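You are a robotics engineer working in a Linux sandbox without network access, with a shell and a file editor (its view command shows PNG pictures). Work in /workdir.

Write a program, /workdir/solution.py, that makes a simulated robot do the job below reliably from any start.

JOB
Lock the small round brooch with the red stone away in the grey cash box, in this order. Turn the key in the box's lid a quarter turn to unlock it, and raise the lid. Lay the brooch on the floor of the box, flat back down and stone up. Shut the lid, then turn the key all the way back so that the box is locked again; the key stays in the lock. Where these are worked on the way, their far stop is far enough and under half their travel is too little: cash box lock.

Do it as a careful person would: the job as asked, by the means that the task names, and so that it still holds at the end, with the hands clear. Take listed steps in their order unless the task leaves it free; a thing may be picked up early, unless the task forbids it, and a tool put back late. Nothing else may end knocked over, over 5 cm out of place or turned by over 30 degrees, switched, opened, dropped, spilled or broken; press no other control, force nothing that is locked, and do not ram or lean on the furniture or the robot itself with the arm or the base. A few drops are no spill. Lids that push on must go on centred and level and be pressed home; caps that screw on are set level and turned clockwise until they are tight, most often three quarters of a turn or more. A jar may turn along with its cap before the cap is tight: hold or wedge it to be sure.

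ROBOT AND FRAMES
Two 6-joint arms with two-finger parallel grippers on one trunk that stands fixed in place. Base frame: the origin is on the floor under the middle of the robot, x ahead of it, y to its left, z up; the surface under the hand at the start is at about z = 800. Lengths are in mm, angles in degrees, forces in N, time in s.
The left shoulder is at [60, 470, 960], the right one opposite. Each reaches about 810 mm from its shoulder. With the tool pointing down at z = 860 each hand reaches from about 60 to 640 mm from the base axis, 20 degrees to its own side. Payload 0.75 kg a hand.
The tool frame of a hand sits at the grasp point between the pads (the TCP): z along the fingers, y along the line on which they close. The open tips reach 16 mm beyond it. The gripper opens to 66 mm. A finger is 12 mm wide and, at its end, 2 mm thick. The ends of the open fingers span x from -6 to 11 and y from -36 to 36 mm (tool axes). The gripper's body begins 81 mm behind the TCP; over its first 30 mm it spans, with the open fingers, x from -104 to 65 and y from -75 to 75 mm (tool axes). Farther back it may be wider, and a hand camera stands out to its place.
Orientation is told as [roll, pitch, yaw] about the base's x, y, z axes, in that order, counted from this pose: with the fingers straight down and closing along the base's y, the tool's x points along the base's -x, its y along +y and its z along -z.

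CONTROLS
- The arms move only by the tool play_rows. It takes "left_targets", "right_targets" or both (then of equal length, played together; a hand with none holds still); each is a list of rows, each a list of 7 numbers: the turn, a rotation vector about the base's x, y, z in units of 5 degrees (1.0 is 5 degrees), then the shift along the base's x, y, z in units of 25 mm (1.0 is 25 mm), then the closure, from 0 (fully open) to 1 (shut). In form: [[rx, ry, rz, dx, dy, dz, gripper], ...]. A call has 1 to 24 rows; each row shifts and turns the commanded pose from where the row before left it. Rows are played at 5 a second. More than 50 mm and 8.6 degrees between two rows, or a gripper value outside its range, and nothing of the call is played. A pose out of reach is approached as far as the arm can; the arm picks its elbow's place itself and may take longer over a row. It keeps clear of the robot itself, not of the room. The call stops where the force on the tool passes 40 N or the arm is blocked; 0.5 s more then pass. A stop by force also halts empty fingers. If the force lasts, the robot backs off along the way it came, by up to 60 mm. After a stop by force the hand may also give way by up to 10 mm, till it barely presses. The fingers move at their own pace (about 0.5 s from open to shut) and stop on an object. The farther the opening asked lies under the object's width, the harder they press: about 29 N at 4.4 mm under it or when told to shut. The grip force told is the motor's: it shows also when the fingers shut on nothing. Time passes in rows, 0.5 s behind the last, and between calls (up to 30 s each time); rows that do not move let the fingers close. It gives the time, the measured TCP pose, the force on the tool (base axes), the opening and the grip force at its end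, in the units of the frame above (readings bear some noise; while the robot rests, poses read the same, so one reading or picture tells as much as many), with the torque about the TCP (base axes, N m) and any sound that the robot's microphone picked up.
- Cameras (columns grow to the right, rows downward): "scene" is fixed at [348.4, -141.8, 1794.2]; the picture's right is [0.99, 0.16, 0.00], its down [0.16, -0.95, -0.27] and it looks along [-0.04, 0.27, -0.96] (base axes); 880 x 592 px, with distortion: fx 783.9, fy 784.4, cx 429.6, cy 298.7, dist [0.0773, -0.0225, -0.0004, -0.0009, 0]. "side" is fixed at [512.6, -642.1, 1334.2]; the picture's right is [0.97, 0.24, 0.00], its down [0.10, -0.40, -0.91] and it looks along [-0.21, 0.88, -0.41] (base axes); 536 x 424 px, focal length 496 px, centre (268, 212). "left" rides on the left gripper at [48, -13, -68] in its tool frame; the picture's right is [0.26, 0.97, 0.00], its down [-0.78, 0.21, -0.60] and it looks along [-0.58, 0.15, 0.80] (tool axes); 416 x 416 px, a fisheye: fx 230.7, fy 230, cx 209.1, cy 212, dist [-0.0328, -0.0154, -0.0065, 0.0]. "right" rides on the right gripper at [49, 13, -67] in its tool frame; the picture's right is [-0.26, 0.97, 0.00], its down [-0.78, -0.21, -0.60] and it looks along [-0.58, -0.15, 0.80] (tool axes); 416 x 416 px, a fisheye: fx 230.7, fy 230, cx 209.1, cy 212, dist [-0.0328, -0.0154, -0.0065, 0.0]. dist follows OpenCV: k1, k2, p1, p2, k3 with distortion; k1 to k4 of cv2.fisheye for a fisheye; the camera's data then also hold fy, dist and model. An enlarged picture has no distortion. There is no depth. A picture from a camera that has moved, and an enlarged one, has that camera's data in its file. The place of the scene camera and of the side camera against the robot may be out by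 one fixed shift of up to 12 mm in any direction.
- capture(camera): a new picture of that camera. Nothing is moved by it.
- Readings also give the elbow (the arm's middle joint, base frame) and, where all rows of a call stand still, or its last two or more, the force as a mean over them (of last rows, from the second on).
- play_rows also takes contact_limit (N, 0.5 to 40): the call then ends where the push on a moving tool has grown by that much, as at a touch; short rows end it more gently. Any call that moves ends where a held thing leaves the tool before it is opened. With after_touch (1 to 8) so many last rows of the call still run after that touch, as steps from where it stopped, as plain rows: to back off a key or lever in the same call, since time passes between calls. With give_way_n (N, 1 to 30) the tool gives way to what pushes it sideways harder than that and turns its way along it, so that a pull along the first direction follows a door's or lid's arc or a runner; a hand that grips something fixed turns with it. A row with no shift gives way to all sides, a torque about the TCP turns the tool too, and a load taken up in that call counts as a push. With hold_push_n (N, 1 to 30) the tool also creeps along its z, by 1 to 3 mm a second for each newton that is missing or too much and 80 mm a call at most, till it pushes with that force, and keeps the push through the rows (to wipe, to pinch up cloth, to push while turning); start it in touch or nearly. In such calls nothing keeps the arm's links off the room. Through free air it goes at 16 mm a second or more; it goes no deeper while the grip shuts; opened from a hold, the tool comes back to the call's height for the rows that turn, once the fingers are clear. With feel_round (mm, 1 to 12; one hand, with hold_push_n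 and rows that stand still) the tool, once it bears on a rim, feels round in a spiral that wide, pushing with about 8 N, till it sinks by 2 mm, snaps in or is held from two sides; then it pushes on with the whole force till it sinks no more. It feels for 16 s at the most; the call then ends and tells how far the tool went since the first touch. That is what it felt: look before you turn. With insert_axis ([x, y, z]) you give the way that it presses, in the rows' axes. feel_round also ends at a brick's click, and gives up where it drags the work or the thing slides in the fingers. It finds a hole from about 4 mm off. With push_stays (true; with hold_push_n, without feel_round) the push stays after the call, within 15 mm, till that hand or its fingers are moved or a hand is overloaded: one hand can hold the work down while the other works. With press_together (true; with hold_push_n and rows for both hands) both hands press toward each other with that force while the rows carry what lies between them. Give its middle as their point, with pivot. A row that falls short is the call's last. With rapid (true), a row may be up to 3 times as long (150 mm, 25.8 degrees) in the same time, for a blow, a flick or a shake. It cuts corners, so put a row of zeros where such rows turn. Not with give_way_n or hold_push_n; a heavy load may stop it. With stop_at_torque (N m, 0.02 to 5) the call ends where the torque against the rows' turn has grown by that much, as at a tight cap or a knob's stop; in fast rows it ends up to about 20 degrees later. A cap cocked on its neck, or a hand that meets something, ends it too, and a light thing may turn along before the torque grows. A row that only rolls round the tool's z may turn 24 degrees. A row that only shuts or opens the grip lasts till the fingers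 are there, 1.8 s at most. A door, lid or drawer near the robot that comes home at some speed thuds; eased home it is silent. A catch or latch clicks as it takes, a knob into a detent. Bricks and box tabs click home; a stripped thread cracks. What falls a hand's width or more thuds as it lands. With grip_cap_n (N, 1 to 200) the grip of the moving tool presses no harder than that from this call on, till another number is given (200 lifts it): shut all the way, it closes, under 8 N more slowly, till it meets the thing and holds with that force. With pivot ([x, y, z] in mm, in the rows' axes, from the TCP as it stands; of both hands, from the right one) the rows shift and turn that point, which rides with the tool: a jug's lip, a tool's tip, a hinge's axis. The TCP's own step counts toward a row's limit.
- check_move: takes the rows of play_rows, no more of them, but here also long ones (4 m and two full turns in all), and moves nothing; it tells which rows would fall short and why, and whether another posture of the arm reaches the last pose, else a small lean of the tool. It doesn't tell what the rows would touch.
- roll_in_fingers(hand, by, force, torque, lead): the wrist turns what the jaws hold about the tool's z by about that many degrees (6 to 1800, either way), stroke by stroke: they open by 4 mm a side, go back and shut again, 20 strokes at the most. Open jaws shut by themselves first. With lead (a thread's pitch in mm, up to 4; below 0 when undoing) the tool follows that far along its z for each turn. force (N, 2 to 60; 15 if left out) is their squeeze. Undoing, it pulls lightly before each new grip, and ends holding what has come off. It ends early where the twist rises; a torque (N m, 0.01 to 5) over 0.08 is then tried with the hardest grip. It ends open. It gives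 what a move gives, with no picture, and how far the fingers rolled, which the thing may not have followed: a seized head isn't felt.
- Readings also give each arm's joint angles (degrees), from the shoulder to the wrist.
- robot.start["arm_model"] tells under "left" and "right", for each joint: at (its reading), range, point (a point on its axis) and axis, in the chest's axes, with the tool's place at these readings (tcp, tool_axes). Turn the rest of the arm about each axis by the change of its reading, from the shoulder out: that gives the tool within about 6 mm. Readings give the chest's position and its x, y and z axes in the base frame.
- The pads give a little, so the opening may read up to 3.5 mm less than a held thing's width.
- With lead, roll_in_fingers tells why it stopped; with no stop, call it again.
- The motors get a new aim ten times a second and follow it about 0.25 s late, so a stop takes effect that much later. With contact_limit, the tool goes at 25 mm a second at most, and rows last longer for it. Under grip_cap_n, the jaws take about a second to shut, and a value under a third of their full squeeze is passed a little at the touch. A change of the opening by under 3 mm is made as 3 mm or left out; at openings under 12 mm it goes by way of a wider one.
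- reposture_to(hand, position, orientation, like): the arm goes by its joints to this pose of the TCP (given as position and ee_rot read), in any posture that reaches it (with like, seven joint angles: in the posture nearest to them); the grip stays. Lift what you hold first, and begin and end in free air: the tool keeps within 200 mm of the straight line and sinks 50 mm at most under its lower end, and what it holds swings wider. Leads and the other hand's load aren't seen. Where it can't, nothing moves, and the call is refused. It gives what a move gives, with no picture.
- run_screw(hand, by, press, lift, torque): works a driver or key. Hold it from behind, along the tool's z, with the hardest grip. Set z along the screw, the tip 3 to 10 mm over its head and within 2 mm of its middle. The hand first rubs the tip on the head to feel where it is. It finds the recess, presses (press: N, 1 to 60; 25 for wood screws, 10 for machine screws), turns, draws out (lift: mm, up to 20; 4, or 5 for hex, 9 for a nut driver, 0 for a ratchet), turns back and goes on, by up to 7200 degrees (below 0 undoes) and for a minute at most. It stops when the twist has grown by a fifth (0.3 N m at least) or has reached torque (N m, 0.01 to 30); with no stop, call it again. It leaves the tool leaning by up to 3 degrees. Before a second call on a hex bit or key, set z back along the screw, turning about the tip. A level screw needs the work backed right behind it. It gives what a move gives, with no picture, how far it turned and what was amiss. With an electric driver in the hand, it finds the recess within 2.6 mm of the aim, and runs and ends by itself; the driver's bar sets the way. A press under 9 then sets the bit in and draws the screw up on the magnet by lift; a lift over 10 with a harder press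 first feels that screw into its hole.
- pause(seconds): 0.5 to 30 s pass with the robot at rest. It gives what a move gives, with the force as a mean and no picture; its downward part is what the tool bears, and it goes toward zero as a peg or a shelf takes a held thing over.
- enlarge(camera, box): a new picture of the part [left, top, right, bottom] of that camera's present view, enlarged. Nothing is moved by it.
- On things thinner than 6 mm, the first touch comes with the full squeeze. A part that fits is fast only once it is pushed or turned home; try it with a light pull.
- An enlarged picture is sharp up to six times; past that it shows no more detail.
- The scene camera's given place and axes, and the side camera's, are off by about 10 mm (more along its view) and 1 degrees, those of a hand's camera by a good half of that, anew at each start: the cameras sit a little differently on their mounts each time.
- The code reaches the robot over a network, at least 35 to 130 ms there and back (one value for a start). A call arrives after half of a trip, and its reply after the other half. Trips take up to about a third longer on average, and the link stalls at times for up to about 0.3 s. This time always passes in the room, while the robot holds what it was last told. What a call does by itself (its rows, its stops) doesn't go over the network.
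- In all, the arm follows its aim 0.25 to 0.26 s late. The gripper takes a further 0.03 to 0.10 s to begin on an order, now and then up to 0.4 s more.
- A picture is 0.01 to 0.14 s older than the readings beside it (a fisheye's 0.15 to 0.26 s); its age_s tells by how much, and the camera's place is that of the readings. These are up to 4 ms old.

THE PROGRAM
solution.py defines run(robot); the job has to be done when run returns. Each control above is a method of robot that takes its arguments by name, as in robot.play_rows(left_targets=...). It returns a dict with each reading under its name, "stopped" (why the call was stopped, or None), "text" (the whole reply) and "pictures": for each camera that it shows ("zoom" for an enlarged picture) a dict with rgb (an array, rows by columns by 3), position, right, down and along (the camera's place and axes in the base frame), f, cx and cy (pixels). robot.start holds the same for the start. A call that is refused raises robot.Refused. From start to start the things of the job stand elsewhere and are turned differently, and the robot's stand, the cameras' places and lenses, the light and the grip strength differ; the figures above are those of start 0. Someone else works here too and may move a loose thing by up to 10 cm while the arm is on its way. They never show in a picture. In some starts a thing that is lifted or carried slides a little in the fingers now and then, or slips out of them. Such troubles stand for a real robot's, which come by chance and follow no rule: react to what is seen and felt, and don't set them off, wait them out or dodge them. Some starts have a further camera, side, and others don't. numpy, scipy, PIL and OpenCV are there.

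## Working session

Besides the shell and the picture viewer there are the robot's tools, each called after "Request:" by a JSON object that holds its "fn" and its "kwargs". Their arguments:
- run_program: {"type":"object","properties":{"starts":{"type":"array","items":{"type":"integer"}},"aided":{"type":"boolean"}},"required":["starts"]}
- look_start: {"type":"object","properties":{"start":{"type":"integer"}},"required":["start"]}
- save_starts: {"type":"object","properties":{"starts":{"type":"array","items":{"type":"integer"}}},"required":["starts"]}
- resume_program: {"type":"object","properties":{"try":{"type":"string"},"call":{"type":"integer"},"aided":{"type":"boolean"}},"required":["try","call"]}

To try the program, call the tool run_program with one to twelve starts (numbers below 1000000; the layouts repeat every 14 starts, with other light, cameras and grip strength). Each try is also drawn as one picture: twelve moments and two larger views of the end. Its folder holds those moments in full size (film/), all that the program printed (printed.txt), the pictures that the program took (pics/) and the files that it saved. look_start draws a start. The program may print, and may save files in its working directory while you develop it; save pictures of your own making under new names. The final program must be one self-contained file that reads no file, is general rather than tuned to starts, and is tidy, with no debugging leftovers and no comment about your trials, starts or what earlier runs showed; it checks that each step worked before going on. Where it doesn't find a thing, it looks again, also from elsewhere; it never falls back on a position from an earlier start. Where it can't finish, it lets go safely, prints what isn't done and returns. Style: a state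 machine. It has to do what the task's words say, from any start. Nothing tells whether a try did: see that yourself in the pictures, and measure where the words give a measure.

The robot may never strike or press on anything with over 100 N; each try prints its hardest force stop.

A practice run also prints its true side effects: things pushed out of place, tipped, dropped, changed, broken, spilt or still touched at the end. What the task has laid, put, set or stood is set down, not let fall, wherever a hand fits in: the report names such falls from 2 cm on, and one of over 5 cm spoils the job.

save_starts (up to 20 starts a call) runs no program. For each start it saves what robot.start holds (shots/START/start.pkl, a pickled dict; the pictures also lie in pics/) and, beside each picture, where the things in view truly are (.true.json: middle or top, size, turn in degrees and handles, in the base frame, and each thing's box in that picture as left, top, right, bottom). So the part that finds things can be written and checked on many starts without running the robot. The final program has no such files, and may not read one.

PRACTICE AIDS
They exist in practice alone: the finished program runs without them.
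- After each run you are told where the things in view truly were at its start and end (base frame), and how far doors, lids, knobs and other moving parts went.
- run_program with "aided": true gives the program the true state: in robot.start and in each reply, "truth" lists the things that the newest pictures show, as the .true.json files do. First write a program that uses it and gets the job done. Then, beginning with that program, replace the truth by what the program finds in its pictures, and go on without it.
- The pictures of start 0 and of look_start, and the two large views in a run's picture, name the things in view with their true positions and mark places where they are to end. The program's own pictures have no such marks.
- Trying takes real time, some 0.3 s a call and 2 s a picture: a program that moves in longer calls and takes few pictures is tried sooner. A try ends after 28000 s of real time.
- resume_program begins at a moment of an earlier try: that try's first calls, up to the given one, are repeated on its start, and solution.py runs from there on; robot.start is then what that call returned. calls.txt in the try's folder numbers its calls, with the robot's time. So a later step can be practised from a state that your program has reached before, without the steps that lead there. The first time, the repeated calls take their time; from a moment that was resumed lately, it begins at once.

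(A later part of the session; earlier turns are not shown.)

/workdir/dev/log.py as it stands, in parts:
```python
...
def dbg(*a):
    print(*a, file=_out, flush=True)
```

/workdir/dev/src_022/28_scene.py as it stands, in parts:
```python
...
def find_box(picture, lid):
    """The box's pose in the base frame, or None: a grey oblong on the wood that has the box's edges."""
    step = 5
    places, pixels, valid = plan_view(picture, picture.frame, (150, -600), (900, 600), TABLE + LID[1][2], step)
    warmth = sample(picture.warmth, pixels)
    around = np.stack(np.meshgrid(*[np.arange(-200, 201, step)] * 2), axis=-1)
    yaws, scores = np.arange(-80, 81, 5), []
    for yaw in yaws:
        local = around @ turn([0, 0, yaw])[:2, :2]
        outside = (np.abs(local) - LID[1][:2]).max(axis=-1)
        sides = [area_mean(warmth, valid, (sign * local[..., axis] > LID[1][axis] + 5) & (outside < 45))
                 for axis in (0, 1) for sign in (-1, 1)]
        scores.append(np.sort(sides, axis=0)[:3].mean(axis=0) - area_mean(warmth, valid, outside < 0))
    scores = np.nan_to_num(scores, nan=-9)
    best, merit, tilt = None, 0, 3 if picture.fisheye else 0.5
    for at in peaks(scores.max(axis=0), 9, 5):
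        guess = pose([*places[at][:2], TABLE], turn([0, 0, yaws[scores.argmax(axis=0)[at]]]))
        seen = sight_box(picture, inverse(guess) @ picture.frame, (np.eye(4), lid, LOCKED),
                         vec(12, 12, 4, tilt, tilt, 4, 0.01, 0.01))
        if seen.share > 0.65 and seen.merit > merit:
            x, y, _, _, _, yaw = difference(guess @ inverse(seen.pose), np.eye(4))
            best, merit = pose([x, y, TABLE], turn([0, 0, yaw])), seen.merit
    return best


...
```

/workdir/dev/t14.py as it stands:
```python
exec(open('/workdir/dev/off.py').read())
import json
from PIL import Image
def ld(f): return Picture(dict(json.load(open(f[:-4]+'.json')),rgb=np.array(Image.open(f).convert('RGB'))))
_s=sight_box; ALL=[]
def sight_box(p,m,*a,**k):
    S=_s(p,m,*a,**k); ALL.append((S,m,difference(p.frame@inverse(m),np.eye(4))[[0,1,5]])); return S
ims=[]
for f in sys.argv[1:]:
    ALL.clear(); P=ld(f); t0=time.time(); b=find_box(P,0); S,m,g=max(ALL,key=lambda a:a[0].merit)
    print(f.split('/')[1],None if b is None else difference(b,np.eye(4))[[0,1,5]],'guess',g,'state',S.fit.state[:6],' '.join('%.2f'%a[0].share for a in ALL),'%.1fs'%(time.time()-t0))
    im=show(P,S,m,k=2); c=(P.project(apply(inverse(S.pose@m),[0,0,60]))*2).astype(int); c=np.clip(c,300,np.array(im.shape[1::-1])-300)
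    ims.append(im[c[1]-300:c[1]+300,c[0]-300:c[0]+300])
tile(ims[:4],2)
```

View /workdir/dev/m.png

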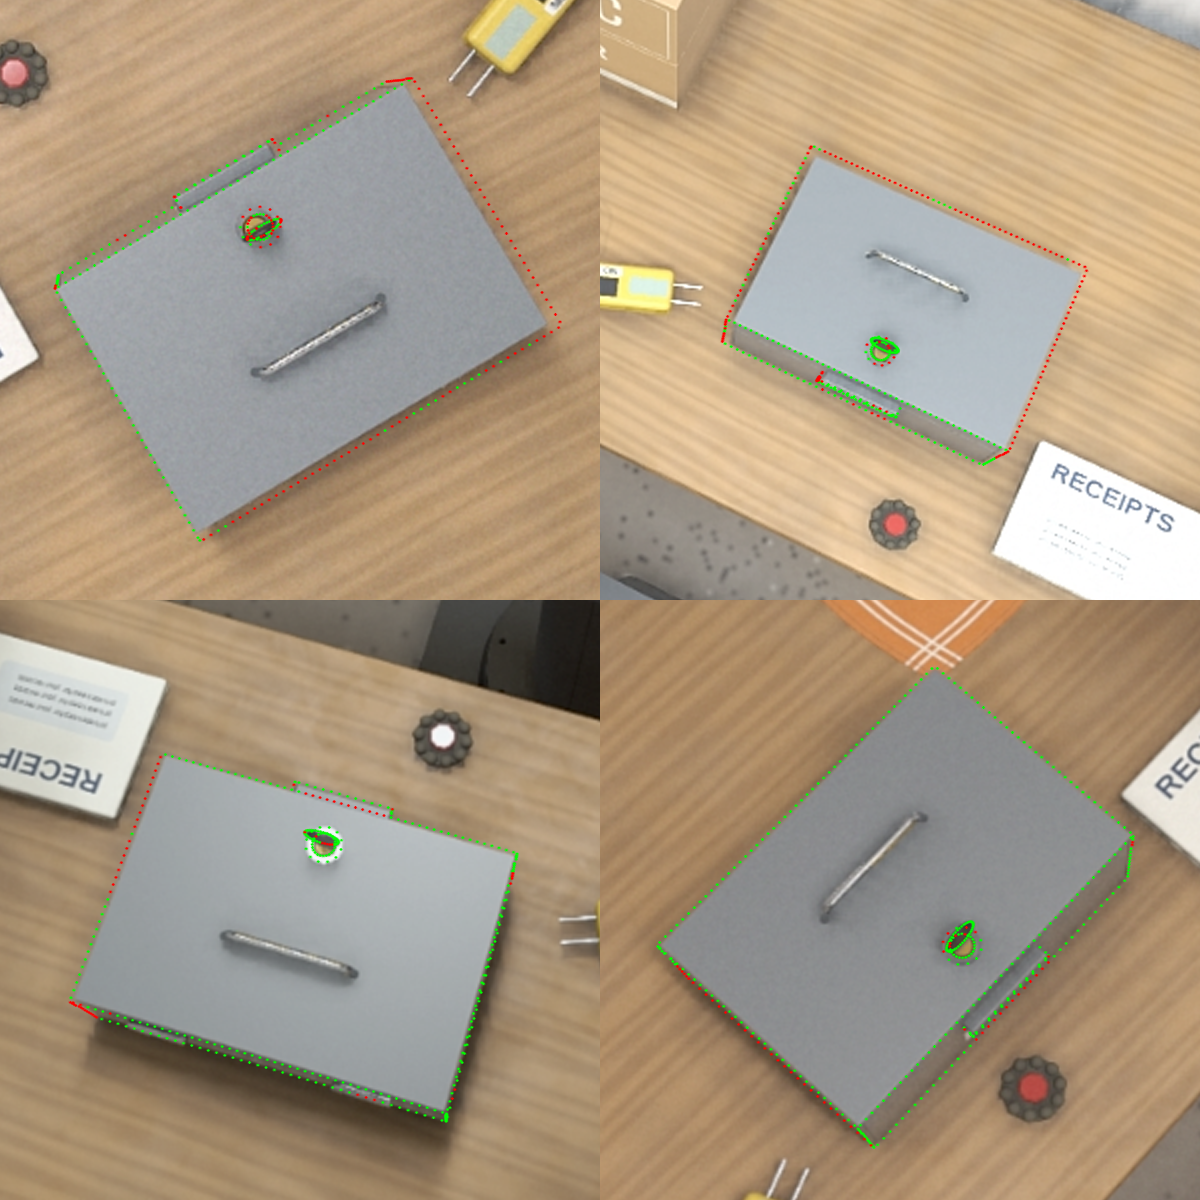

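```bash
cd /workdir; sed -i 's/vec(12, 12, 4, tilt, tilt, 4, 0.01, 0.01)/vec(12, 12, 20, tilt, tilt, 4, 0.01, 0.01)/' src/28_scene.py; python3 dev/t14.py runs/0{18,22}*/pics/003_scene.png; python3 dev/t14.py runs/0{18,22}*/pics/0??_side.png | cut -c1-150
```

```text
018_start14 [511.4  39.2  -0.3] guess [500.  40.  -5.] state [-11.3   0.7  13.4   0.1   0.5  -4.7] 0.96 0.26 0.25 0.24 0.18 2.1s
018_start15 [ 547.7 -130.1    0.2] guess [ 535. -120.   -5.] state [-12.8   9.9  21.8   0.6  -0.1  -5.2] 0.94 0.19 0.36 0.30 0.38 2.2s
018_start16 [581.5  60.   -0.4] guess [575.  60.  -5.] state [-6.4 -0.   8.6 -0.   0.8 -4.6] 0.98 0.42 0.31 0.23 0.30 2.1s
018_start17 [512.2 -38.7  -0.3] guess [510. -35.   0.] state [ -2.4   3.6 -11.   -0.2   0.5   0.3] 0.96 0.37 0.32 0.42 0.32 2.2s
018_start19 [512.8 -78.4   0.2] guess [490. -70.  -5.] state [-22.5   8.3  39.2   0.2   0.3  -5.2] 0.94 0.34 0.34 0.43 0.40 2.3s
018_start20 [486.8 117.7   0.6] guess [480. 125.  -5.] state [-6.8  7.4 13.4 -0.1 -0.4 -5.6] 0.93 0.17 0.20 0.20 0.27 2.1s
018_start21 [ 490.1 -154.3    0.2] guess [ 490. -145.   -5.] state [-0.   9.  25.9  0.5  0.1 -5.2] 0.91 0.26 0.17 0.26 0.22 2.3s
018_start22 [ 496.7 -161.3   -0.9] guess [ 490. -160.    0.] state [-6.7  1.2 -6.5  0.2 -0.2  0.9] 0.94 0.39 0.27 0.17 0.28 2.5s
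018_start23 [ 521.4 -113.7    0. ] guess [ 520. -110.   -5.] state [-1.4  3.7  4.7 -0.1  0.4 -5. ] 0.95 0.31 0.24 0.23 0.16 2.3s
018_start25 [534.7 -35.   -0. ] guess [525. -30.   0.] state [-9.7  5.   6.3 -0.   0.3  0. ] 0.97 0.19 0.31 0.27 0.38 2.4s
018_start26 [551.   63.2  -0.8] guess [545.  65.  -5.] state [-6.1  1.7  4.4 -0.   0.1 -4.2] 0.97 0.30 0.40 0.41 0.38 2.1s
018_start27 [542.1  86.2   0. ] guess [540.  85.   0.] state [-2.1 -1.2 -8.7 -0.  -0.1 -0. ] 0.93 0.33 0.35 0.15 0.36 2.2s
022_start28 [496.4  51.8  -0.4] guess [490.  55.  -5.] state [-6.4  3.2 20.5  0.  -0.  -4.6] 0.82 0.26 0.23 0.22 0.34 1.9s
022_start29 [ 564.2 -123.7    0.9] guess [ 555. -115.   -5.] state [-9.1  8.8 28.8  0.1 -0.  -5.9] 0.94 0.19 0.51 0.28 0.39 2.1s
022_start30 [547.5  68.9  -0.2] guess [540.  65.  -5.] state [-7.5 -4.  20.1  0.   0.1 -4.8] 0.91 0.25 0.47 0.43 0.29 2.0s
022_start31 [528.7 -43.9   0.7] guess [515. -40.   0.] state [-13.4   4.   22.8   0.3   0.7  -0.7] 0.96 0.29 0.23 0.23 0.24 1.9s
022_start32 [ 501.7 -144.4   -0.1] guess [ 495. -140.    0.] state [-6.7  4.4  2.5  0.4  0.4  0.1] 0.96 0.27 0.29 0.43 0.38 2.4s
022_start33 [493.  -67.7  -0.3] guess [490. -65.  -5.] state [-3.1  2.7 -1.2 -0.2  0.2 -4.7] 0.92 0.39 0.23 0.40 0.17 2.2s
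022_start34 [499.2 105.2   0. ] guess [490. 105.  -5.] state [-9.1 -0.1  8.8 -0.2  0.3 -5. ] 0.97 0.45 0.27 0.29 0.24 2.2s
022_start37 [ 505.7 -101.1    0.3] guess [500. -95.  -5.] state [-5.7  6.1 11.9 -0.2 -0.1 -5.3] 0.96 0.26 0.29 0.23 0.21 2.2s
022_start38 [537.5   8.9  -0.5] guess [530.  10.  -5.] state [-7.6  1.  26.4  0.1 -0.3 -4.5] 0.93 0.40 0.39 0.21 0.25 2.1s
022_start39 [533.4 -23.1   0.7] guess [525. -20.   0.] state [-8.4  3.2  7.7 -0.1 -0.1 -0.7] 0.97 0.24 0.20 0.28 0.26 2.2s
022_start40 [546.6  46.4   0.6] guess [525.  55.  -5.] state [-21.8   8.9  29.   -0.1  -0.5  -5.6] 0.95 0.38 0.24 0.34 0.27 2.3s
022_start41 [563.8  89.3   0.4] guess [545.  90.  -5.] state [-18.7   0.9  22.6  -0.2   0.3  -5.4] 0.95 0.22 0.26 0.29 0.26 2.1s
018_start14 [505.3  41.8   0.4] guess [490.  90.   0.] state [-14.9  48.5  19.4  -0.6  -0.1  -0.4] 0.97 0.37 0.28 0.36 0.34 2.0s
018_start15 [ 548.9 -112.7   -0.4] guess [ 540. -130.    0.] state [ -8.8 -17.3   6.4  -0.4  -0.2   0.4] 0.97 0.62 0.40 0.57 0.56 2.2s
018_start16 [542.4  79.7  -0.5] guess [545. 100.  -5.] state [ 2.4 20.4 11.8 -0.6 -0.1 -4.5] 0.92 0.41 0.34 0.49 0.44 2.1s
018_start17 [504.9 -43.6   0.2] guess [515. -75.   5.] state [ 10.  -31.4  12.   -0.1   0.1   4.8] 0.98 0.56 0.46 0.46 0.32 2.1s
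018_start19 [502.5 -79.2  -0.1] guess [490. -90.   0.] state [-12.5 -10.9   4.6   0.1   0.3   0.1] 0.90 0.26 0.32 0.17 0.43 2.5s
018_start19 [502.5 -79.2  -0. ] guess [490. -90.   0.] state [-12.5 -10.8   4.6   0.1   0.4   0. ] 0.91 0.27 0.32 0.45 0.17 2.5s
018_start20 [512.3 100.5   0.3] guess [500. 115.   5.] state [-12.2  14.6   8.1   0.2   0.5   4.7] 0.96 0.37 0.33 0.25 0.31 2.3s
018_start21 [ 498.9 -147.1    0.9] guess [ 495. -165.    0.] state [ -4.2 -17.9  10.4   0.2   0.3  -0.9] 0.95 0.43 0.36 0.40 0.34 2.3s
018_start22 None guess [ 475. -135.  -80.] state [-9.7 -2.3  4.1  0.  -0.2  8.9] 0.52 0.24 0.25 0.34 0.25 2.3s
018_start23 [ 489.9 -115.7   -0.1] guess [ 485. -100.    5.] state [-4.9 15.7  6.4  0.1  0.4  5.1] 0.66 0.41 0.31 0.39 0.41 2.1s
018_start25 [521.8 -33.   -0.6] guess [535. -10.   5.] state [13.1 23.1 16.4 -0.1  0.3  5.6] 0.75 0.34 0.25 0.29 0.20 2.3s
018_start26 [549.9  66.9   0.4] guess [550.  40.  -5.] state [ -0.2 -26.9  10.3  -0.1  -0.3  -5.4] 0.98 0.55 0.49 0.46 0.45 2.1s
018_start27 [560.3  88.7   0.2] guess [545.  70.   0.] state [-15.3 -18.6   9.4   0.1   0.2  -0.2] 0.98 0.47 0.53 0.45 0.43 2.3s
022_start28 [512.8  54.9  -0.5] guess [485.  15.   0.] state [-27.4 -40.2  10.6   0.4   0.4   0.5] 0.94 0.36 0.44 0.44 0.41 2.3s
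022_start29 [ 576.4 -118.3   -0.6] guess [ 560. -140.    0.] state [-16.1 -21.9   9.8   0.    0.3   0.6] 0.98 0.39 0.54 0.27 0.27 2.2s
022_start29 [ 576.2 -118.6   -0.5] guess [ 550. -145.    0.] state [-25.9 -26.6   9.4  -0.    0.1   0.5] 0.61 0.71 0.55 0.26 0.31 2.4s
022_start30 [544.2  61.5  -0.2] guess [540.  80.  -5.] state [-4.2 18.5  6.7 -0.1  0.1 -4.8] 0.93 0.30 0.28 0.34 0.43 2.3s
022_start31 [505.5 -51.1   0.7] guess [510. -80.   5.] state [  4.2 -29.1  11.1   0.8   0.1   4.3] 0.97 0.53 0.43 0.33 0.23 2.2s
022_start32 [ 507.9 -131.3    0. ] guess [ 465. -150.    5.] state [-43.  -18.7  19.7   0.1  -0.4   5. ] 0.91 0.53 0.35 0.35 0.30 2.4s
022_start33 [488.1 -62.5   0.2] guess [500. -95.   5.] state [ 11.8 -32.7  14.7   0.5   0.1   4.8] 0.97 0.52 0.34 0.31 0.41 2.1s
022_start34 [494.3 106.7   0.6] guess [490. 105.   0.] state [-4.3 -1.7 -0.1  0.   0.9 -0.6] 0.96 0.25 0.38 0.36 0.41 2.3s
022_start37 [ 506.8 -103.3   -0.2] guess [ 500. -120.    0.] state [ -6.7 -16.8   5.9   0.    0.2   0.2] 0.94 0.59 0.44 0.41 0.61 2.0s
022_start38 [543.2   2.7  -0.3] guess [540.   0.  15.] state [-3.3 -2.7 -6.9  0.6  0.3 15.3] 0.97 0.39 0.35 0.36 0.46 2.2s
022_start38 None guess [ 865. -105.    0.] state [ 2.1 -1.5 17.2 -0.   0.   3.2] 0.34 0.42 0.45 0.46 0.42 2.2s
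022_start38 [543.2   2.4  -0.5] guess [535. -10.   0.] state [ -8.1 -12.4  -7.    0.7   0.4   0.5] 0.97 0.43 0.46 0.41 0.44 2.2s
022_start39 [533.9 -24.1  -0.4] guess [525. -35.   0.] state [ -8.8 -10.9   3.3  -0.2   0.    0.4] 0.97 0.51 0.41 0.39 0.26 2.2s
022_start40 [558.1  50.2   0.6] guess [545.  70.   5.] state [-12.9  20.    4.5  -0.1   0.2   4.4] 0.95 0.44 0.43 0.32 0.33 2.3s
022_start40 [557.9  50.5   0.5] guess [545.  70.   0.] state [-12.7  19.7   4.4  -0.1   0.2  -0.5] 0.96 0.37 0.42 0.34 0.28 2.2s
022_start41 [549.1  73.    0.1] guess [525. 105.  10.] state [-24.1  32.   12.1   0.1  -0.4   9.9] 0.98 0.48 0.52 0.46 0.34 2.2s
```

```bash
cd /workdir; python3 dev/t14.py runs/022*/pics/000_{left,right}.png | cut -c1-150
```

```text
022_start28 None guess [515. 515. -15.] state [-8.1 13.8 16.8 -0.5  3.9  0.4] 0.35 0.20 0.13 0.30 0.61 2.1s
022_start29 None guess [240. 300.   5.] state [-10.4  10.6  41.4   0.3  -2.2  -0.2] 0.28 0.51 0.48 0.44 0.44 1.9s
022_start30 None guess [530. 100.  80.] state [-7.9 -7.5 10.6 -0.3 -1.2 -6.3] 0.45 0.18 0.33 0.35 0.37 2.2s
022_start31 None guess [510. 460. -15.] state [ 2.8  8.7 -2.6  0.8  1.7 -2.2] 0.50 0.46 0.30 0.16 0.56 2.2s
022_start32 None guess [770. 190.  70.] state [ 23.3   9.7 -20.7  -1.1  -2.6   2.7] 0.38 0.61 0.42 0.27 0.33 2.3s
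022_start33 None guess [620. 595.  80.] state [-33.2  12.7  -9.7  -2.4  11.2  -9.1] 0.27 0.33 0.25 0.10 0.10 2.3s
022_start34 None guess [500. 155. -75.] state [ -6.2 -23.6  21.5   5.6  -2.   14.2] 0.16 0.25 0.26 0.37 0.22 2.3s
022_start37 [200.2 359.3   2.5] guess [810. 145. -20.] state [ 2.7 22.5 18.9  1.8 -2.3 -1. ] 0.26 0.65 0.85 0.77 0.80 1.9s
022_start38 None guess [510.  55.  80.] state [ 11.4   6.5 -52.5   3.8  -0.4  -8.1] 0.40 0.12 0.25 0.46 0.40 2.1s
022_start39 None guess [495. -20. -80.] state [ -7.  -20.6  16.2   6.8  -1.1  11.3] 0.29 0.16 0.52 0.31 0.47 2.2s
022_start40 [558.3  48.9   1.5] guess [570.  50.   5.] state [11.5  0.9 -9.7  0.7  1.8  3.5] 0.50 0.88 0.28 0.33 0.35 2.4s
022_start41 None guess [565. 575. -20.] state [-0.9  9.2 -0.6  1.8  5.9 -4.5] 0.50 0.49 0.47 0.48 0.19 2.7s
022_start28 [ 195.6 -386.2    0.4] guess [ 455. -295.   80.] state [-15.7  11.6  -7.    4.4  -3.1  -9.7] 0.37 0.68 0.24 0.20 0.30 2.4s
022_start29 None guess [ 625. -585.    0.] state [-2.3  6.1 11.8 -1.  -0.2 -1.6] 0.46 0.23 0.27 0.50 0.31 2.5s
022_start30 None guess [ 775. -550.   40.] state [ 5.3 -3.6 -2.7 -1.   0.  -1.3] 0.46 0.40 0.53 0.36 0.39 2.4s
022_start31 [496.1 -26.3   0.1] guess [485. -25.   0.] state [-11.1   1.1  -4.2  -2.9   0.7  -0.1] 0.36 0.72 0.18 0.21 0.24 2.6s
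022_start32 [ 499.1 -124.7    0.8] guess [ 480. -125.    0.] state [-19.3  -0.6  -8.6  -3.9   1.3  -0.8] 0.70 0.21 0.28 0.36 0.20 2.5s
022_start33 [515.6 -78.3   1.9] guess [490. -75.   5.] state [-25.1   3.9  15.9   0.9   1.6   3.1] 0.75 0.56 0.42 0.53 0.24 2.5s
022_start34 None guess [ 585. -200.  -30.] state [-30.4   7.1  30.8  -0.3   8.1  -7.5] 0.32 0.43 0.43 0.55 0.20 2.5s
022_start37 [ 488.7 -114.7    0.1] guess [ 470. -110.    0.] state [-18.9   4.9   9.   -1.3  -0.8  -0.1] 0.67 0.17 0.41 0.16 0.20 2.2s
022_start38 None guess [560. 300. -25.] state [-13.9  14.2  14.1  -2.2   0.2  -0.9] 0.39 0.65 0.14 0.42 0.52 2.0s
022_start39 [170.1 -46.4  -2.4] guess [ 520. -530.   20.] state [-6.   2.1  3.1 -0.3  5.6  6.5] 0.45 0.62 0.45 0.72 0.33 2.2s
022_start40 None guess [535.  10.  75.] state [  8.3  13.2   2.1  -5.3  -1.9 -11.5] 0.49 0.49 0.34 0.48 0.41 2.3s
022_start41 None guess [ 475. -455.    0.] state [-12.1   2.2   5.3   0.5  -2.5  -2.9] 0.29 0.42 0.51 0.24 0.33 2.4s
```

```bash
cd /workdir; grep -n "pick_b\|lay_br" runs/022_start34/trace.txt; grep -A12 "== pick" runs/022_start34/dbg.txt | cut -c1-170
```

```text
33: 78.5 pick_b n11 lead   0.1  -0.5   0.8  -0.3  -0.7 q3 103 tips -134.7  31.3  25.9 F 3 -4 6
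34: 80.6 pick_b n6 lead   0.1  -0.3   0.3  -0.4  -0.2 q3 105 tips -136.3  32.3   6.9 F -0 -2 7
35: 81.6 pick_b n2 lead   0.0  -1.5   0.3  -0.1  -0.3 q3 105 tips -136.3  32.8   6.0 F 7 -11 2
36: 82.6 pick_b n2 lead   0.0  -1.4   0.6  -0.3  -0.9 q3 105 tips -136.4  32.6   6.1 F 7 -11 4
37: 83.6 pick_b n2 lead   0.1  -1.0   0.3  -0.4  -0.6 q3 106 tips -136.3  32.5   6.3 F 5 -9 7
38: 84.6 pick_b n2 lead   0.1  -0.7   0.2  -0.4  -0.7 q3 106 tips -136.3  32.3   6.5 F 4 -6 11
39: 85.6 pick_b n2 lead  -0.0  -0.5   0.5  -0.3  -1.4 q3 107 tips -136.2  32.0   6.6 F 1 -4 14
40: 86.6 pick_b n2 lead   0.0   0.1  -0.1  -0.3  -0.8 q3 108 tips -136.2  32.3   7.2 F -2 1 14
41: 87.7 pick_b n2 lead   0.0   0.3   0.2  -0.7  -1.6 q3 108 tips -135.9  32.1   7.5 F -5 1 23
42: 88.7 pick_b n2 lead  -0.0   0.9  -0.1  -0.5  -1.6 q3 109 tips -135.9  32.1   8.0 F -8 4 27
43: 89.5 pick_b n6 lead   0.0   0.0   0.0   0.0   0.0 q3 109 tips -133.1  33.4   8.1 F 2 -2 -0
48:103.1 pick_b n10 lead  -0.3   0.1   0.0   0.3  -0.5 q3 104 tips -136.4  36.0  24.0 F 2 -2 6
49:105.2 pick_b n6 lead  -0.2  -0.1   0.2   0.1  -0.2 q3 104 tips -132.8  34.1   5.8 F 2 -4 8
50:106.2 pick_b n2 lead  -0.1  -1.3   0.2   0.2  -0.3 q3 104 tips -132.9  34.3   5.9 F 1 -1 2
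51:107.2 pick_b n2 lead  -0.1  -1.1   0.2   0.2   0.0 q3 105 tips -132.7  34.2   6.0 F 7 -11 5
52:108.2 pick_b n2 lead  -0.0  -1.0   0.3   0.1  -0.0 q3 105 tips -133.0  34.5   6.1 F 2 -3 1
53:109.2 pick_b n2 lead  -0.0  -0.9   0.7  -0.1  -0.5 q3 105 tips -133.0  34.6   6.1 F 4 -4 3
54:110.2 pick_b n2 lead  -0.1  -0.9   1.0   0.1  -0.8 q3 105 tips -132.9  34.4   6.0 F 8 -12 8
55:111.1 pick_b n2 lead  -0.0  -0.6   0.8  -0.2  -0.5 q3 106 tips -133.2  34.5   6.3 F 8 -13 10
56:112.1 pick_b n2 lead  -0.1  -0.4   0.9   0.1  -0.6 q3 106 tips -133.2  34.5   6.4 F 8 -12 10
57:113.1 pick_b n2 lead  -0.1  -0.1   0.8  -0.0  -0.4 q3 107 tips -133.1  34.3   6.8 F 5 -10 14
58:115.1 pick_b n6 lead   0.6   0.1   0.4   0.1  -0.7 q3 107 tips -130.6  40.6   6.4 F 4 -2 12
59:117.3 pick_b n8 lead   0.2  -2.4  -0.9  -0.2   0.2 q3 100 tips -132.2  35.1  84.6 F 0 1 -10
60:119.7 lay_br n9 lead  -0.3  -0.3  -0.9   0.2   0.2 q3 66 tips   2.4  19.3  80.2 F -21 15 -3
61:121.8 lay_br n7 lead  -0.0  -0.8   0.5   0.2  -0.2 q3 71 tips   1.9  16.7  20.3 F 4 -3 6
62:123.2 lay_br n4 lead  -0.2  -0.6   0.7   0.3  -0.5 q3 72 tips   3.0  19.1  11.1 F 5 -3 8
63:124.2 lay_br n2 lead  -0.1  -1.4   0.7   0.3  -0.5 q3 72 tips   2.8  19.2  11.1 F -0 -0 1
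64:125.2 lay_br n2 lead  -0.1  -1.4   0.8   0.6  -0.5 q3 72 tips   3.3  18.7  10.4 F 12 -10 6
65:126.8 lay_br n4 lead   0.1  -1.4   0.8   0.4  -0.5 q3 72 tips   4.2  19.4  10.6 F 9 -6 3
66:128.2 lay_br n4 lead   0.1  -2.9  -0.9   0.1   0.5 q3 71 tips   2.8  19.5  23.6 F -1 1 -8
67:129.6 lay_br n4 lead   0.2  -3.1  -1.2  -0.1   0.8 q3 67 tips   1.9  19.3  78.2 F -1 1 -10
== pick_brooch 75.3
  look010 ok  212 0.89 at -139.8  31.2  40.7 innov  -3.8  -1.1   0.2 lid 100.0  | 90.0 100.0 [501.0, 106.0] -90.0
  brooch [-140.4   33.5    0. ] true -139.0  34.0   6.0
  plan (np.float64(-15.0), 12) clutter 82
  !! 89.5 ['stopped in row 1 (left hand): the force on the tool passed its limit at 40 ', 'None'] F   2.5  -2.2  -0.2
== recover 89.5
  opening 50.0 -> 50.4 sq 0.0 tips -136.7  34.5   7.0 lean 17 q 52 23 109 -16 31 46
== survey 92.3
  look011 ok  290 0.83 at -74.4  18.7 195.4 innov   2.3   1.5   2.6 lid 100.0  | 90.0 100.0 [501.0, 106.0] -90.0
== seek_brooch 95.1
  look012 ok  247 0.84 at -161.5  20.3 173.4 innov  -0.0  -0.9  -0.3 lid 100.0  | 90.0 100.0 [501.0, 106.0] -90.0
  brooch [-136.5   36.1    0. ] true -136.0  37.0   6.0
  plan (np.float64(-15.0), 12) clutter 117
== pick_brooch 99.3
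  look013 ok  206 0.87 at -141.8  36.6  38.4 innov  -3.9   0.1  -0.4 lid 100.0  | 90.0 100.0 [501.0, 106.0] -90.0
  brooch [-137.8   36.4    0. ] true -136.0  37.0   6.0
  plan (np.float64(-15.0), 12) clutter 108
  opening 0.0 -> 43.4 sq 20.6 tips -133.9  41.5   5.6 lean 14 q 51 24 107 -14 35 42
== lay_brooch 117.3
  look014 ok  115 0.85 at   2.0  21.5  97.4 innov   1.6  -0.8   1.8 lid 100.0  | 90.0 100.0 [501.0, 106.0] -90.0
  opening 56.0 -> 55.9 sq 0.0 tips   2.3  22.3   9.8 lean 12 q 38 43 72 2 52 -24
  look015 ok  108 0.82 at   0.6  22.1  93.6 innov   0.6   0.0  -0.4 lid 100.0  | 90.0 100.0 [500.0, 106.0] -90.0
  brooch [ 1.5 22.9  4. ] true   3.0  23.0  10.0
  plan (np.float64(-45.0), 12) clutter 0
== shut_lid 129.6
  look016 ok  180 0.94 at 103.8 160.4 233.2 innov   1.5   1.1  -2.6 lid 100.0  | 90.0 100.0 [500.0, 106.0] -90.0
```

```bash
cd /workdir; for s in 28 29 30 31 32 33 37 38 39 40 41; do echo "-- $s"; grep "pick_b\|lay_br" runs/022_start$s/trace.txt | awk '{printf "%s:%s z%s l%s,%s F%s | ", substr($2,1,1),$3,$15,$6,$7,$19} END {print ""}'; done
```

```text
-- 28
p:n11 z26.5 l-0.2,0.3 F7 | p:n5 z7.0 l-0.0,0.1 F7 | p:n2 z7.0 l-1.3,0.1 F-2 | p:n2 z4.7 l-1.3,0.1 F2 | p:n6 z4.6 l-1.2,0.0 F-0 | p:n8 z85.3 l-2.0,-1.1 F-10 | l:n11 z79.8 l-0.6,-0.4 F-4 | l:n7 z24.9 l-0.4,0.2 F6 | l:n5 z9.6 l-0.1,-0.4 F7 | l:n2 z9.3 l-1.2,-0.3 F2 | l:n4 z9.3 l-1.2,-0.4 F-1 | l:n4 z16.7 l-2.8,-1.1 F-10 | l:n4 z83.8 l-3.0,-0.4 F-10 | 
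-- 29
p:n11 z25.4 l-0.3,0.0 F6 | p:n6 z5.5 l-0.5,0.3 F5 | p:n2 z5.3 l-1.4,0.2 F0 | p:n6 z5.2 l-1.4,0.2 F1 | p:n8 z80.3 l-2.6,-0.7 F-10 | l:n10 z82.9 l-0.7,-0.2 F-3 | l:n8 z25.0 l-0.4,0.1 F5 | l:n5 z8.9 l-0.4,0.1 F5 | l:n2 z8.7 l-1.4,0.1 F1 | l:n4 z8.5 l-1.5,0.0 F2 | l:n4 z23.0 l-3.1,-0.3 F-8 | l:n4 z83.2 l-3.1,-0.2 F-7 | 
-- 30
p:n12 z28.4 l-0.5,-0.2 F5 | p:n6 z6.5 l-0.5,-0.0 F4 | p:n2 z4.6 l-1.4,-0.4 F4 | p:n6 z4.6 l-1.4,-0.4 F0 | p:n8 z73.8 l-2.7,-1.3 F-7 | l:n12 z86.9 l-1.0,0.5 F-4 | l:n8 z27.1 l-0.2,-0.8 F5 | l:n6 z10.7 l0.0,-1.1 F3 | l:n2 z11.0 l-1.4,-1.0 F-1 | l:n4 z11.0 l-1.3,-1.1 F1 | l:n4 z22.2 l-2.9,-1.2 F-8 | l:n4 z84.1 l-3.1,-0.5 F-7 | 
-- 31
p:n10 z28.4 l-0.0,0.1 F5 | p:n6 z6.5 l-0.1,0.2 F6 | p:n2 z6.4 l-1.3,0.2 F1 | p:n2 z5.3 l-1.3,0.3 F1 | p:n2 z4.0 l-1.2,0.2 F5 | p:n6 z3.8 l-1.2,0.0 F-0 | p:n8 z79.5 l-2.2,-1.3 F-9 | l:n13 z82.2 l-0.6,-0.3 F-4 | l:n8 z24.9 l-0.0,-0.5 F6 | l:n5 z9.7 l0.0,-0.5 F6 | l:n2 z10.0 l-1.3,-0.3 F1 | l:n4 z10.1 l-1.3,-0.2 F-0 | l:n4 z18.1 l-2.9,-0.9 F-9 | l:n4 z80.8 l-2.8,-1.4 F-9 | 
-- 32
p:n12 z29.4 l-0.0,-0.1 F7 | p:n6 z5.8 l-0.1,-0.2 F6 | p:n2 z5.7 l-1.2,-0.1 F-2 | p:n2 z5.6 l-1.2,0.2 F2 | p:n2 z5.7 l-1.1,0.3 F6 | p:n2 z5.9 l-0.8,0.2 F8 | p:n2 z6.0 l-0.7,0.3 F8 | p:n2 z6.2 l-0.4,0.1 F14 | p:n2 z6.3 l-0.1,0.1 F17 | p:n2 z6.4 l-0.0,0.4 F20 | p:n6 z6.4 l0.1,-0.0 F10 | p:n8 z82.6 l-1.9,-0.6 F-10 | l:n12 z80.0 l-0.7,-0.0 F-2 | l:n7 z26.4 l-0.6,0.5 F6 | l:n6 z10.8 l-0.4,0.3 F7 | l:n2 z10.1 l-1.2,0.1 F3 | l:n4 z9.8 l-1.2,-0.0 F1 | l:n4 z20.0 l-2.6,-0.6 F-8 | l:n4 z81.8 l-2.8,-0.4 F-7 | 
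-- 33
p:n11 z24.7 l-0.5,0.2 F6 | p:n5 z8.0 l-0.3,0.3 F5 | p:n2 z7.2 l-1.4,0.1 F-2 | p:n2 z5.0 l-1.3,0.0 F0 | p:n6 z4.8 l-1.2,-0.1 F1 | p:n8 z65.1 l0.0,0.0 F1 | p:n11 z23.3 l-0.2,0.2 F6 | p:n5 z6.1 l-0.0,-0.0 F6 | p:n2 z5.6 l-1.3,-0.1 F-3 | p:n2 z6.2 l-1.3,0.3 F-1 | p:n2 z4.6 l-1.3,0.3 F0 | p:n6 z4.5 l-1.1,-0.1 F1 | p:n8 z86.2 l-2.2,-1.0 F-10 | l:n11 z78.9 l-0.2,-1.2 F-4 | l:n7 z20.0 l-0.4,-0.1 F5 | l:n4 z13.5 l-0.2,0.4 F8 | l:n2 z13.4 l-1.3,0.5 F3 | l:n2 z12.4 l-1.1,0.6 F7 | l:n2 z12.4 l-0.8,0.5 F4 | l:n2 z12.3 l-0.7,0.9 F9 | l:n2 z12.2 l-0.6,1.1 F11 | l:n2 z12.4 l-0.3,1.0 F11 | l:n2 z12.2 l0.1,0.7 F13 | l:n2 z12.1 l0.1,1.2 F14 | l:n4 z11.4 l0.2,1.0 F14 | l:n4 z25.2 l-0.9,-0.6 F-1 | l:n4 z74.5 l-2.5,-1.3 F-9 | 
-- 37
p:n10 z24.9 l-0.2,-0.1 F6 | p:n5 z6.0 l-0.5,0.5 F5 | p:n2 z5.9 l-1.3,0.3 F4 | p:n2 z5.7 l-1.2,0.5 F4 | p:n2 z5.6 l-1.2,0.6 F6 | p:n6 z5.7 l-1.0,0.3 F3 | p:n8 z82.0 l-2.3,-1.0 F-9 | l:n10 z83.7 l-0.5,-0.7 F-2 | l:n8 z20.9 l-0.7,0.5 F5 | l:n4 z8.7 l-0.8,0.6 F5 | l:n2 z8.0 l-1.4,0.3 F4 | l:n4 z8.1 l-1.4,0.5 F-1 | l:n4 z25.0 l-2.8,-0.5 F-6 | l:n4 z79.4 l-2.8,-1.0 F-9 | 
-- 38
p:n13 z22.0 l-0.4,0.1 F6 | p:n5 z6.3 l-0.3,-0.1 F5 | p:n2 z5.4 l-1.4,-0.4 F-3 | p:n2 z5.4 l-1.4,-0.2 F5 | p:n6 z5.7 l-1.2,-0.5 F2 | p:n8 z79.1 l-2.7,-1.4 F-8 | l:n15 z84.8 l-0.3,-1.0 F-3 | l:n8 z22.2 l-0.4,-0.2 F6 | l:n5 z12.9 l-0.1,-0.3 F6 | l:n2 z12.7 l-1.4,-0.1 F1 | l:n2 z11.0 l-1.4,-0.0 F3 | l:n4 z11.4 l-1.4,0.1 F-2 | l:n4 z25.4 l-3.4,-0.2 F-7 | l:n4 z82.5 l-3.3,-0.7 F-8 | 
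-- 39
p:n11 z24.8 l-0.3,0.0 F5 | p:n5 z6.8 l-0.4,0.3 F6 | p:n2 z5.5 l-1.5,-0.0 F-2 | p:n2 z4.4 l-1.4,-0.0 F-1 | p:n6 z4.2 l-1.4,-0.1 F-0 | p:n8 z84.7 l-2.7,-0.9 F-9 | l:n13 z82.3 l-0.7,-0.3 F-4 | l:n8 z23.2 l-0.5,0.1 F5 | l:n5 z10.9 l-0.5,0.3 F7 | l:n2 z10.0 l-1.4,-0.0 F5 | l:n4 z10.2 l-1.2,-0.4 F1 | l:n4 z20.8 l-3.2,-0.7 F-8 | l:n4 z83.0 l-3.1,-0.9 F-8 | 
-- 40
p:n13 z24.6 l-0.0,-0.5 F6 | p:n6 z5.9 l-0.3,-0.0 F5 | p:n2 z6.3 l-1.5,0.2 F-2 | p:n2 z4.9 l-1.4,0.1 F5 | p:n6 z4.8 l-1.4,0.0 F2 | p:n8 z79.5 l-2.8,-1.4 F-10 | l:n11 z85.2 l0.0,-1.5 F-4 | l:n8 z19.2 l-0.0,-0.6 F6 | l:n4 z8.9 l-0.1,-0.4 F6 | l:n2 z9.0 l-1.4,-0.4 F-0 | l:n4 z8.9 l-1.4,-0.5 F3 | l:n4 z30.2 l-3.4,0.0 F-7 | l:n4 z85.4 l-3.6,0.6 F-8 | 
-- 41
p:n11 z27.3 l-0.2,-0.0 F6 | p:n5 z4.8 l-0.2,-0.2 F6 | p:n2 z5.0 l-1.3,-0.3 F-1 | p:n2 z4.8 l-1.3,-0.3 F-2 | p:n6 z4.8 l-1.4,-0.2 F-0 | p:n8 z82.7 l-2.5,-1.1 F-10 | l:n13 z81.2 l0.2,-2.0 F-4 | l:n8 z17.7 l-0.1,-0.5 F6 | l:n4 z12.3 l-0.3,0.3 F7 | l:n2 z12.3 l-1.3,0.2 F1 | l:n2 z11.5 l-1.3,0.4 F7 | l:n4 z11.1 l-1.3,0.3 F5 | l:n4 z26.3 l-3.8,0.5 F-9 | l:n4 z83.8 l-2.9,-1.1 F-8 | 
```

```bash
cd /workdir; for s in 28 29 30 31 32 33 34 37 38 39 40 41; do echo "-- $s"; grep "unlock\|raise_\| lock" runs/022_start$s/trace.txt | awk '{ if ($3=="n2" && !(skip)) printf "%s ", $6; else {printf "|%s ", $3;} } END {print ""}' | cut -c1-260; done; grep -B1 -A8 "== raise" runs/022_start41/dbg.txt | cut -c1-170; grep raise runs/022_start41/trace.txt
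```

```text
-- 28
|n8 |n6 -1.3 |n3 |n6 |n5 |n5 |n5 |n5 -1.2 -1.3 -1.3 -1.2 -1.2 -1.1 |n3 |n7 |n18 |n5 |n5 -1.4 |n33 |n55 -0.1 |n6 -2.7 |n4 |n6 |n10 |n6 -1.4 -1.4 -1.3 -1.3 -1.3 -1.2 |n3 |n6 |n5 |n5 |n5 |n5 -1.3 -1.3 -1.3 -1.3 -1.3 |n3 |n7 
-- 29
|n9 |n6 -1.4 -1.4 -1.4 -1.5 |n3 |n6 |n5 |n5 |n5 |n5 -1.3 -1.3 -1.4 -1.4 -1.4 |n3 |n6 |n18 |n5 |n5 -1.5 -1.5 |n33 |n55 -0.5 |n7 -0.4 |n4 |n6 |n10 |n6 -1.3 -1.3 |n3 |n6 |n5 |n5 |n5 |n5 -1.3 -1.3 -1.2 -1.3 -1.3 |n3 |n6 
-- 30
|n8 |n5 -1.5 -1.5 -1.5 -1.5 -1.6 -1.6 |n3 |n6 |n5 |n5 |n5 |n5 -1.4 -1.4 -1.5 -1.4 -1.5 -1.4 -1.3 |n3 |n8 |n18 |n5 |n5 -1.5 |n33 |n55 -0.5 |n7 -3.1 |n4 |n6 |n10 |n6 -1.4 -1.3 -1.3 |n3 |n6 |n5 |n5 |n5 |n5 -1.3 -1.3 -1.3 -1.3 -1.3 -1.4 |n3 |n7 
-- 31
|n8 |n6 -1.4 -1.3 -1.3 -1.4 -1.4 -1.4 -1.4 -1.4 |n3 |n6 |n5 |n5 |n5 |n5 -1.3 -1.3 -1.3 -1.3 -1.2 -1.3 |n3 |n7 |n18 |n5 |n5 -1.5 |n33 |n55 -0.3 |n7 0.1 |n4 |n6 |n10 |n6 -1.5 -1.4 -1.5 |n3 |n6 |n5 |n5 |n5 |n5 -1.4 -1.5 -1.4 -1.5 |n3 |n6 
-- 32
|n8 |n6 -1.3 -1.3 |n3 |n6 |n5 |n5 |n5 |n5 -1.3 -1.3 -1.3 -1.3 -1.3 -1.3 |n3 |n7 |n18 |n5 |n5 -1.4 |n33 |n55 -0.4 |n7 -2.3 |n4 |n6 |n10 |n6 -1.2 -1.3 -1.2 -1.3 -1.2 -1.3 |n3 |n6 |n5 |n5 |n5 |n5 -1.3 -1.3 -1.3 -1.3 -1.3 |n3 |n7 
-- 33
|n9 |n6 -1.4 -1.5 -1.5 -1.5 -1.5 -1.5 |n3 |n6 |n5 |n5 |n5 |n5 -1.5 -1.5 -1.5 -1.5 -1.6 -1.6 |n3 |n6 |n18 |n5 |n5 -1.4 |n33 |n55 -0.3 |n6 -0.2 |n4 |n6 |n10 |n6 -1.4 -1.4 |n3 |n6 |n5 |n5 |n5 |n5 -1.4 -1.5 -1.4 -1.4 -1.4 |n3 |n7 
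-- 34
|n8 |n6 -1.4 -1.4 -1.3 -1.3 |n3 |n6 |n5 |n5 |n5 |n5 -1.3 -1.3 -1.3 -1.3 -1.3 |n3 |n6 |n18 |n5 |n5 -1.4 |n33 |n55 -0.4 |n6 -2.6 |n4 |n6 |n10 |n6 -1.4 -1.3 -1.3 -1.4 -1.3 -1.4 -1.3 |n3 |n6 |n5 |n5 |n5 |n5 -1.5 -1.5 -1.5 -1.5 |n3 |n5 
-- 37
|n8 |n6 -1.4 -1.4 -1.4 -1.4 -1.4 |n3 |n6 |n5 |n5 |n5 |n5 -1.3 -1.4 -1.4 -1.3 -1.3 -1.3 |n3 |n6 |n18 |n5 |n5 -1.4 -1.4 -1.4 -1.3 |n33 |n55 -0.3 |n7 -0.1 |n4 |n6 |n10 |n6 -1.3 -1.3 -1.2 |n3 |n6 |n5 |n5 |n5 |n5 -1.3 -1.3 -1.3 -1.3 -1.3 -1.2 |n3 |n6 
-- 38
|n8 |n6 -1.3 -1.4 -1.3 -1.4 -1.3 -1.3 |n3 |n6 |n5 |n5 |n5 |n5 -1.4 -1.3 -1.3 -1.4 -1.4 -1.5 -1.3 |n3 |n7 |n18 |n5 |n5 -1.6 |n33 |n55 -0.5 |n7 -0.7 |n4 |n6 |n10 |n6 -1.4 -1.5 -1.5 -1.5 -1.3 -1.3 |n3 |n6 |n5 |n5 |n5 |n5 -1.3 -1.3 -1.4 -1.4 -1.3 -1.3 -1.3 |n3 |n8
-- 39
|n7 |n6 -1.4 -1.4 -1.6 -1.5 -1.4 -1.4 -1.5 -1.5 |n3 |n6 |n5 |n5 |n5 |n5 -1.5 -1.5 -1.5 -1.6 -1.5 -1.5 |n3 |n6 |n18 |n5 |n5 -1.4 |n33 |n55 -0.5 |n7 -2.8 |n4 |n6 |n10 |n6 -1.4 |n3 |n6 |n5 |n5 |n5 |n5 -1.4 -1.5 -1.5 -1.5 -1.6 -1.5 |n3 |n6 
-- 40
|n8 |n6 -1.5 -1.5 -1.5 |n3 |n6 |n5 |n5 |n5 |n5 -1.5 -1.6 -1.5 -1.6 -1.5 -1.5 |n3 |n6 |n18 |n5 |n5 -1.5 |n33 |n55 -0.5 |n7 -0.4 |n4 |n6 |n10 |n6 -1.4 -1.5 -1.4 -1.4 -1.4 -1.3 -1.4 -1.4 |n3 |n6 |n5 |n5 |n5 |n5 -1.2 -1.4 -1.4 -1.4 -1.3 -1.4 |n3 |n6 
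-- 41
|n9 |n6 -1.5 -1.4 -1.4 -1.4 |n3 |n6 |n5 |n5 |n5 |n5 -1.4 -1.5 -1.4 -1.4 -1.4 -1.4 |n3 |n6 |n18 |n5 |n5 -1.5 |n33 |n55 -0.4 |n6 -0.3 |n4 |n6 |n10 |n6 -1.4 -1.4 -1.2 |n3 |n6 |n5 |n5 |n5 |n5 -1.4 -1.4 -1.4 -1.4 -1.3 -1.4 |n3 |n7 
  read_key 89.5
== raise_lid 39.2
  look005 ok  270 0.87 at -135.0  19.0 116.8 innov  -2.3  -0.5  -0.1 lid -0.0  | 90.0 -0.0 [550.0, 81.0] -90.0
  look006 ok  240 0.88 at -113.4  18.6  80.8 innov  -1.1  -0.1  -0.2 lid -0.0  | 90.0 -0.0 [550.0, 81.0] -90.0
  look007 ok  260 0.88 at -62.4  21.6 163.4 innov   2.2   0.7  -1.2 lid 26.8 hook -85.6  25.0  59.7 | 90.0 26.8 [550.0, 81.0] -90.0
  opening 60.0 -> 60.5 sq 0.1 tips 139.8 103.4 193.7 lean 68 q 12 43 59 69 46 -83
  look008 ok  171 0.91 at  93.9 163.1 228.7 innov -10.0   2.7   1.8 lid 101.7  | 90.0 100.0 [564.0, 81.0] -91.0
== seek_brooch 77.3
  look009 ok  273 0.84 at -169.5  17.0 174.2 innov  -8.2  -2.0   0.6 lid 100.0  | 90.0 100.0 [564.0, 81.0] -91.0
  brooch [-203.6  -17.9    0. ] true -202.7 -19.5   6.0
 43.7 raise_ n18 lead   0.0  -0.4   0.2  -0.6   0.0 q3 106 tips -117.8  19.4 111.5 F 2 -4 5
 45.6 raise_ n5 lead  -0.2  -0.3  -0.6  -0.7   0.1 q3 104 tips -97.6  18.6  75.5 F -8 11 5
 47.4 raise_ n5 lead  -0.3  -0.4  -0.4  -0.8  -0.1 q3 102 tips -81.9  20.4  72.4 F -8 12 5
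 48.4 raise_ n2 lead  -0.1  -1.5  -0.4  -0.3  -0.2 q3 102 tips -81.6  19.2  73.6 F -2 3 -1
 56.1 raise_ n33 lead  -0.3  -0.2  -1.3   0.0   0.4 q3 81 tips -53.9  21.0 152.8 F -14 16 -3
 69.3 raise_ n55 lead  -0.1  -0.4  -0.6   0.8  -0.1 q3 59 tips 139.9 101.9 196.9 F -24 4 -1
 70.5 raise_ n2 lead  -0.1  -0.4  -0.6   0.8   0.1 q3 59 tips 140.4 102.2 196.9 F -13 3 2
 72.2 raise_ n6 lead  -0.3  -2.8  -0.2   0.5   0.5 q3 72 tips 111.9 148.5 220.9 F 23 -5 -1
 74.2 raise_ n2 lead  -0.2  -0.3  -1.0  -0.2   0.3 q3 68 tips 109.4 148.9 218.0 F -22 3 -1
 75.5 raise_ n4 lead   0.2  -2.6  -0.1  -0.1   0.3 q3 80 tips  59.0 161.4 218.3 F 20 -3 -2
 77.3 raise_ n6 lead   0.3  -2.6  -0.7  -0.3  -0.0 q3 82 tips -33.9 104.2 202.7 F 0 1 -9
```

```bash
cd /workdir; cat > dev/boxmv.py <<'EOF'
import sys,glob,re
for run in sys.argv[1:]:
  for d in sorted(glob.glob(f'/workdir/runs/{run}_*'),key=lambda d:int(d.split('start')[1])):
    out=[d.split('/')[-1]]; prev=None; first=None
    for l in open(d+'/dbg.txt'):
        w=l.split()
        if w[0]=='==': st=w[1]
        m=re.search(r'\[(\S+), (\S+)\] (\S+)$',l.strip())
        if m:
            p=[float(x) for x in m.groups()]
            if prev is None: out.append(str(p[:2])); first=p
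            elif max(abs(a-b) for a,b in zip(p,prev))>1: out.append('%s/%s:%s'%(st[:5],w[0][-3:],[round(a-b) for a,b in zip(p,prev)]))
            prev=p
    if prev: print(' '.join(out),'TOTAL',[round(a-b) for a,b in zip(prev,first)])
EOF
python3 dev/boxmv.py 018 022; ls runs/022_start41 runs/022_start41/film; sed -n 20,32p runs/022_start41/calls.txt | cut -c1-120
```

```text
018_start14 [500.0, 53.0] TOTAL [-2, 2, -1]
018_start15 [550.0, -124.0] raise/008:[3, 0, 0] lock/025:[-4, -2, 1] surve/026:[-7, -1, 1] TOTAL [-8, -2, 2]
018_start16 [550.0, 72.0] lock/028:[-2, 1, 0] TOTAL [-1, 0, 0]
018_start17 [500.0, -38.0] TOTAL [0, 0, 0]
018_start19 [500.0, -67.0] TOTAL [1, 0, 0]
018_start20 [500.0, 105.0] TOTAL [-2, 2, -1]
018_start21 [500.0, -150.0] raise/008:[2, 0, 0] TOTAL [1, 0, 0]
018_start22 [500.0, -152.0] TOTAL [1, 0, 0]
018_start23 [500.0, -115.0] TOTAL [2, 0, 1]
018_start25 [532.0, -30.0] TOTAL [0, 0, 0]
018_start26 [550.0, 55.0] TOTAL [-1, 1, -1]
018_start27 [550.0, 82.0] raise/008:[2, 0, -1] lock/021:[-6, 0, 1] lock/037:[-17, 14, 0] TOTAL [-21, 15, 0]
022_start28 [500.0, 53.0] TOTAL [-1, 1, 0]
022_start29 [550.0, -124.0] TOTAL [0, 0, 0]
022_start30 [550.0, 72.0] shut_/014:[1, -3, -1] TOTAL [2, -2, -1]
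022_start31 [500.0, -38.0] TOTAL [0, 0, 0]
022_start32 [500.0, -140.0] TOTAL [-2, 0, 0]
022_start33 [500.0, -67.0] TOTAL [0, 0, 0]
022_start34 [500.0, 105.0] TOTAL [-1, 1, 0]
022_start37 [500.0, -115.0] raise/008:[3, 0, 0] TOTAL [4, 0, 0]
022_start38 [546.0, 20.0] TOTAL [0, 0, 0]
022_start39 [532.0, -30.0] TOTAL [0, 0, 0]
022_start40 [550.0, 55.0] TOTAL [0, 0, 0]
022_start41 [550.0, 82.0] raise/008:[14, 0, -1] TOTAL [15, -2, -1]
runs/022_start41:
calls.txt
dbg.txt
film
film.png
log.pkl
look001.jpg
look002.jpg
look003.jpg
look004.jpg
look005.jpg
look006.jpg
look007.jpg
look008.jpg
look009.jpg
look010.jpg
look011.jpg
look012.jpg
look013.jpg
look014.jpg
look015.jpg
look016.jpg
look017.jpg
look018.jpg
look019.jpg
pics
printed.txt
solution.py
trace.txt

runs/022_start41/film:
00_0s.png
01_11s.png
02_27s.png
03_37s.png
04_54s.png
05_74s.png
06_87s.png
07_105s.png
08_121s.png
09_137s.png
10_161s.png
11_174s.png
20 29.7 s play_rows
21 30.7 s play_rows
22 31.7 s play_rows
23 33.1 s play_rows
24 34.7 s play_rows
25 35.7 s play_rows
26 37.5 s play_rows
27 39.2 s play_rows
28 39.3 s capture
29 43.7 s play_rows
30 43.8 s capture
31 45.6 s play_rows
32 45.6 s capture
```

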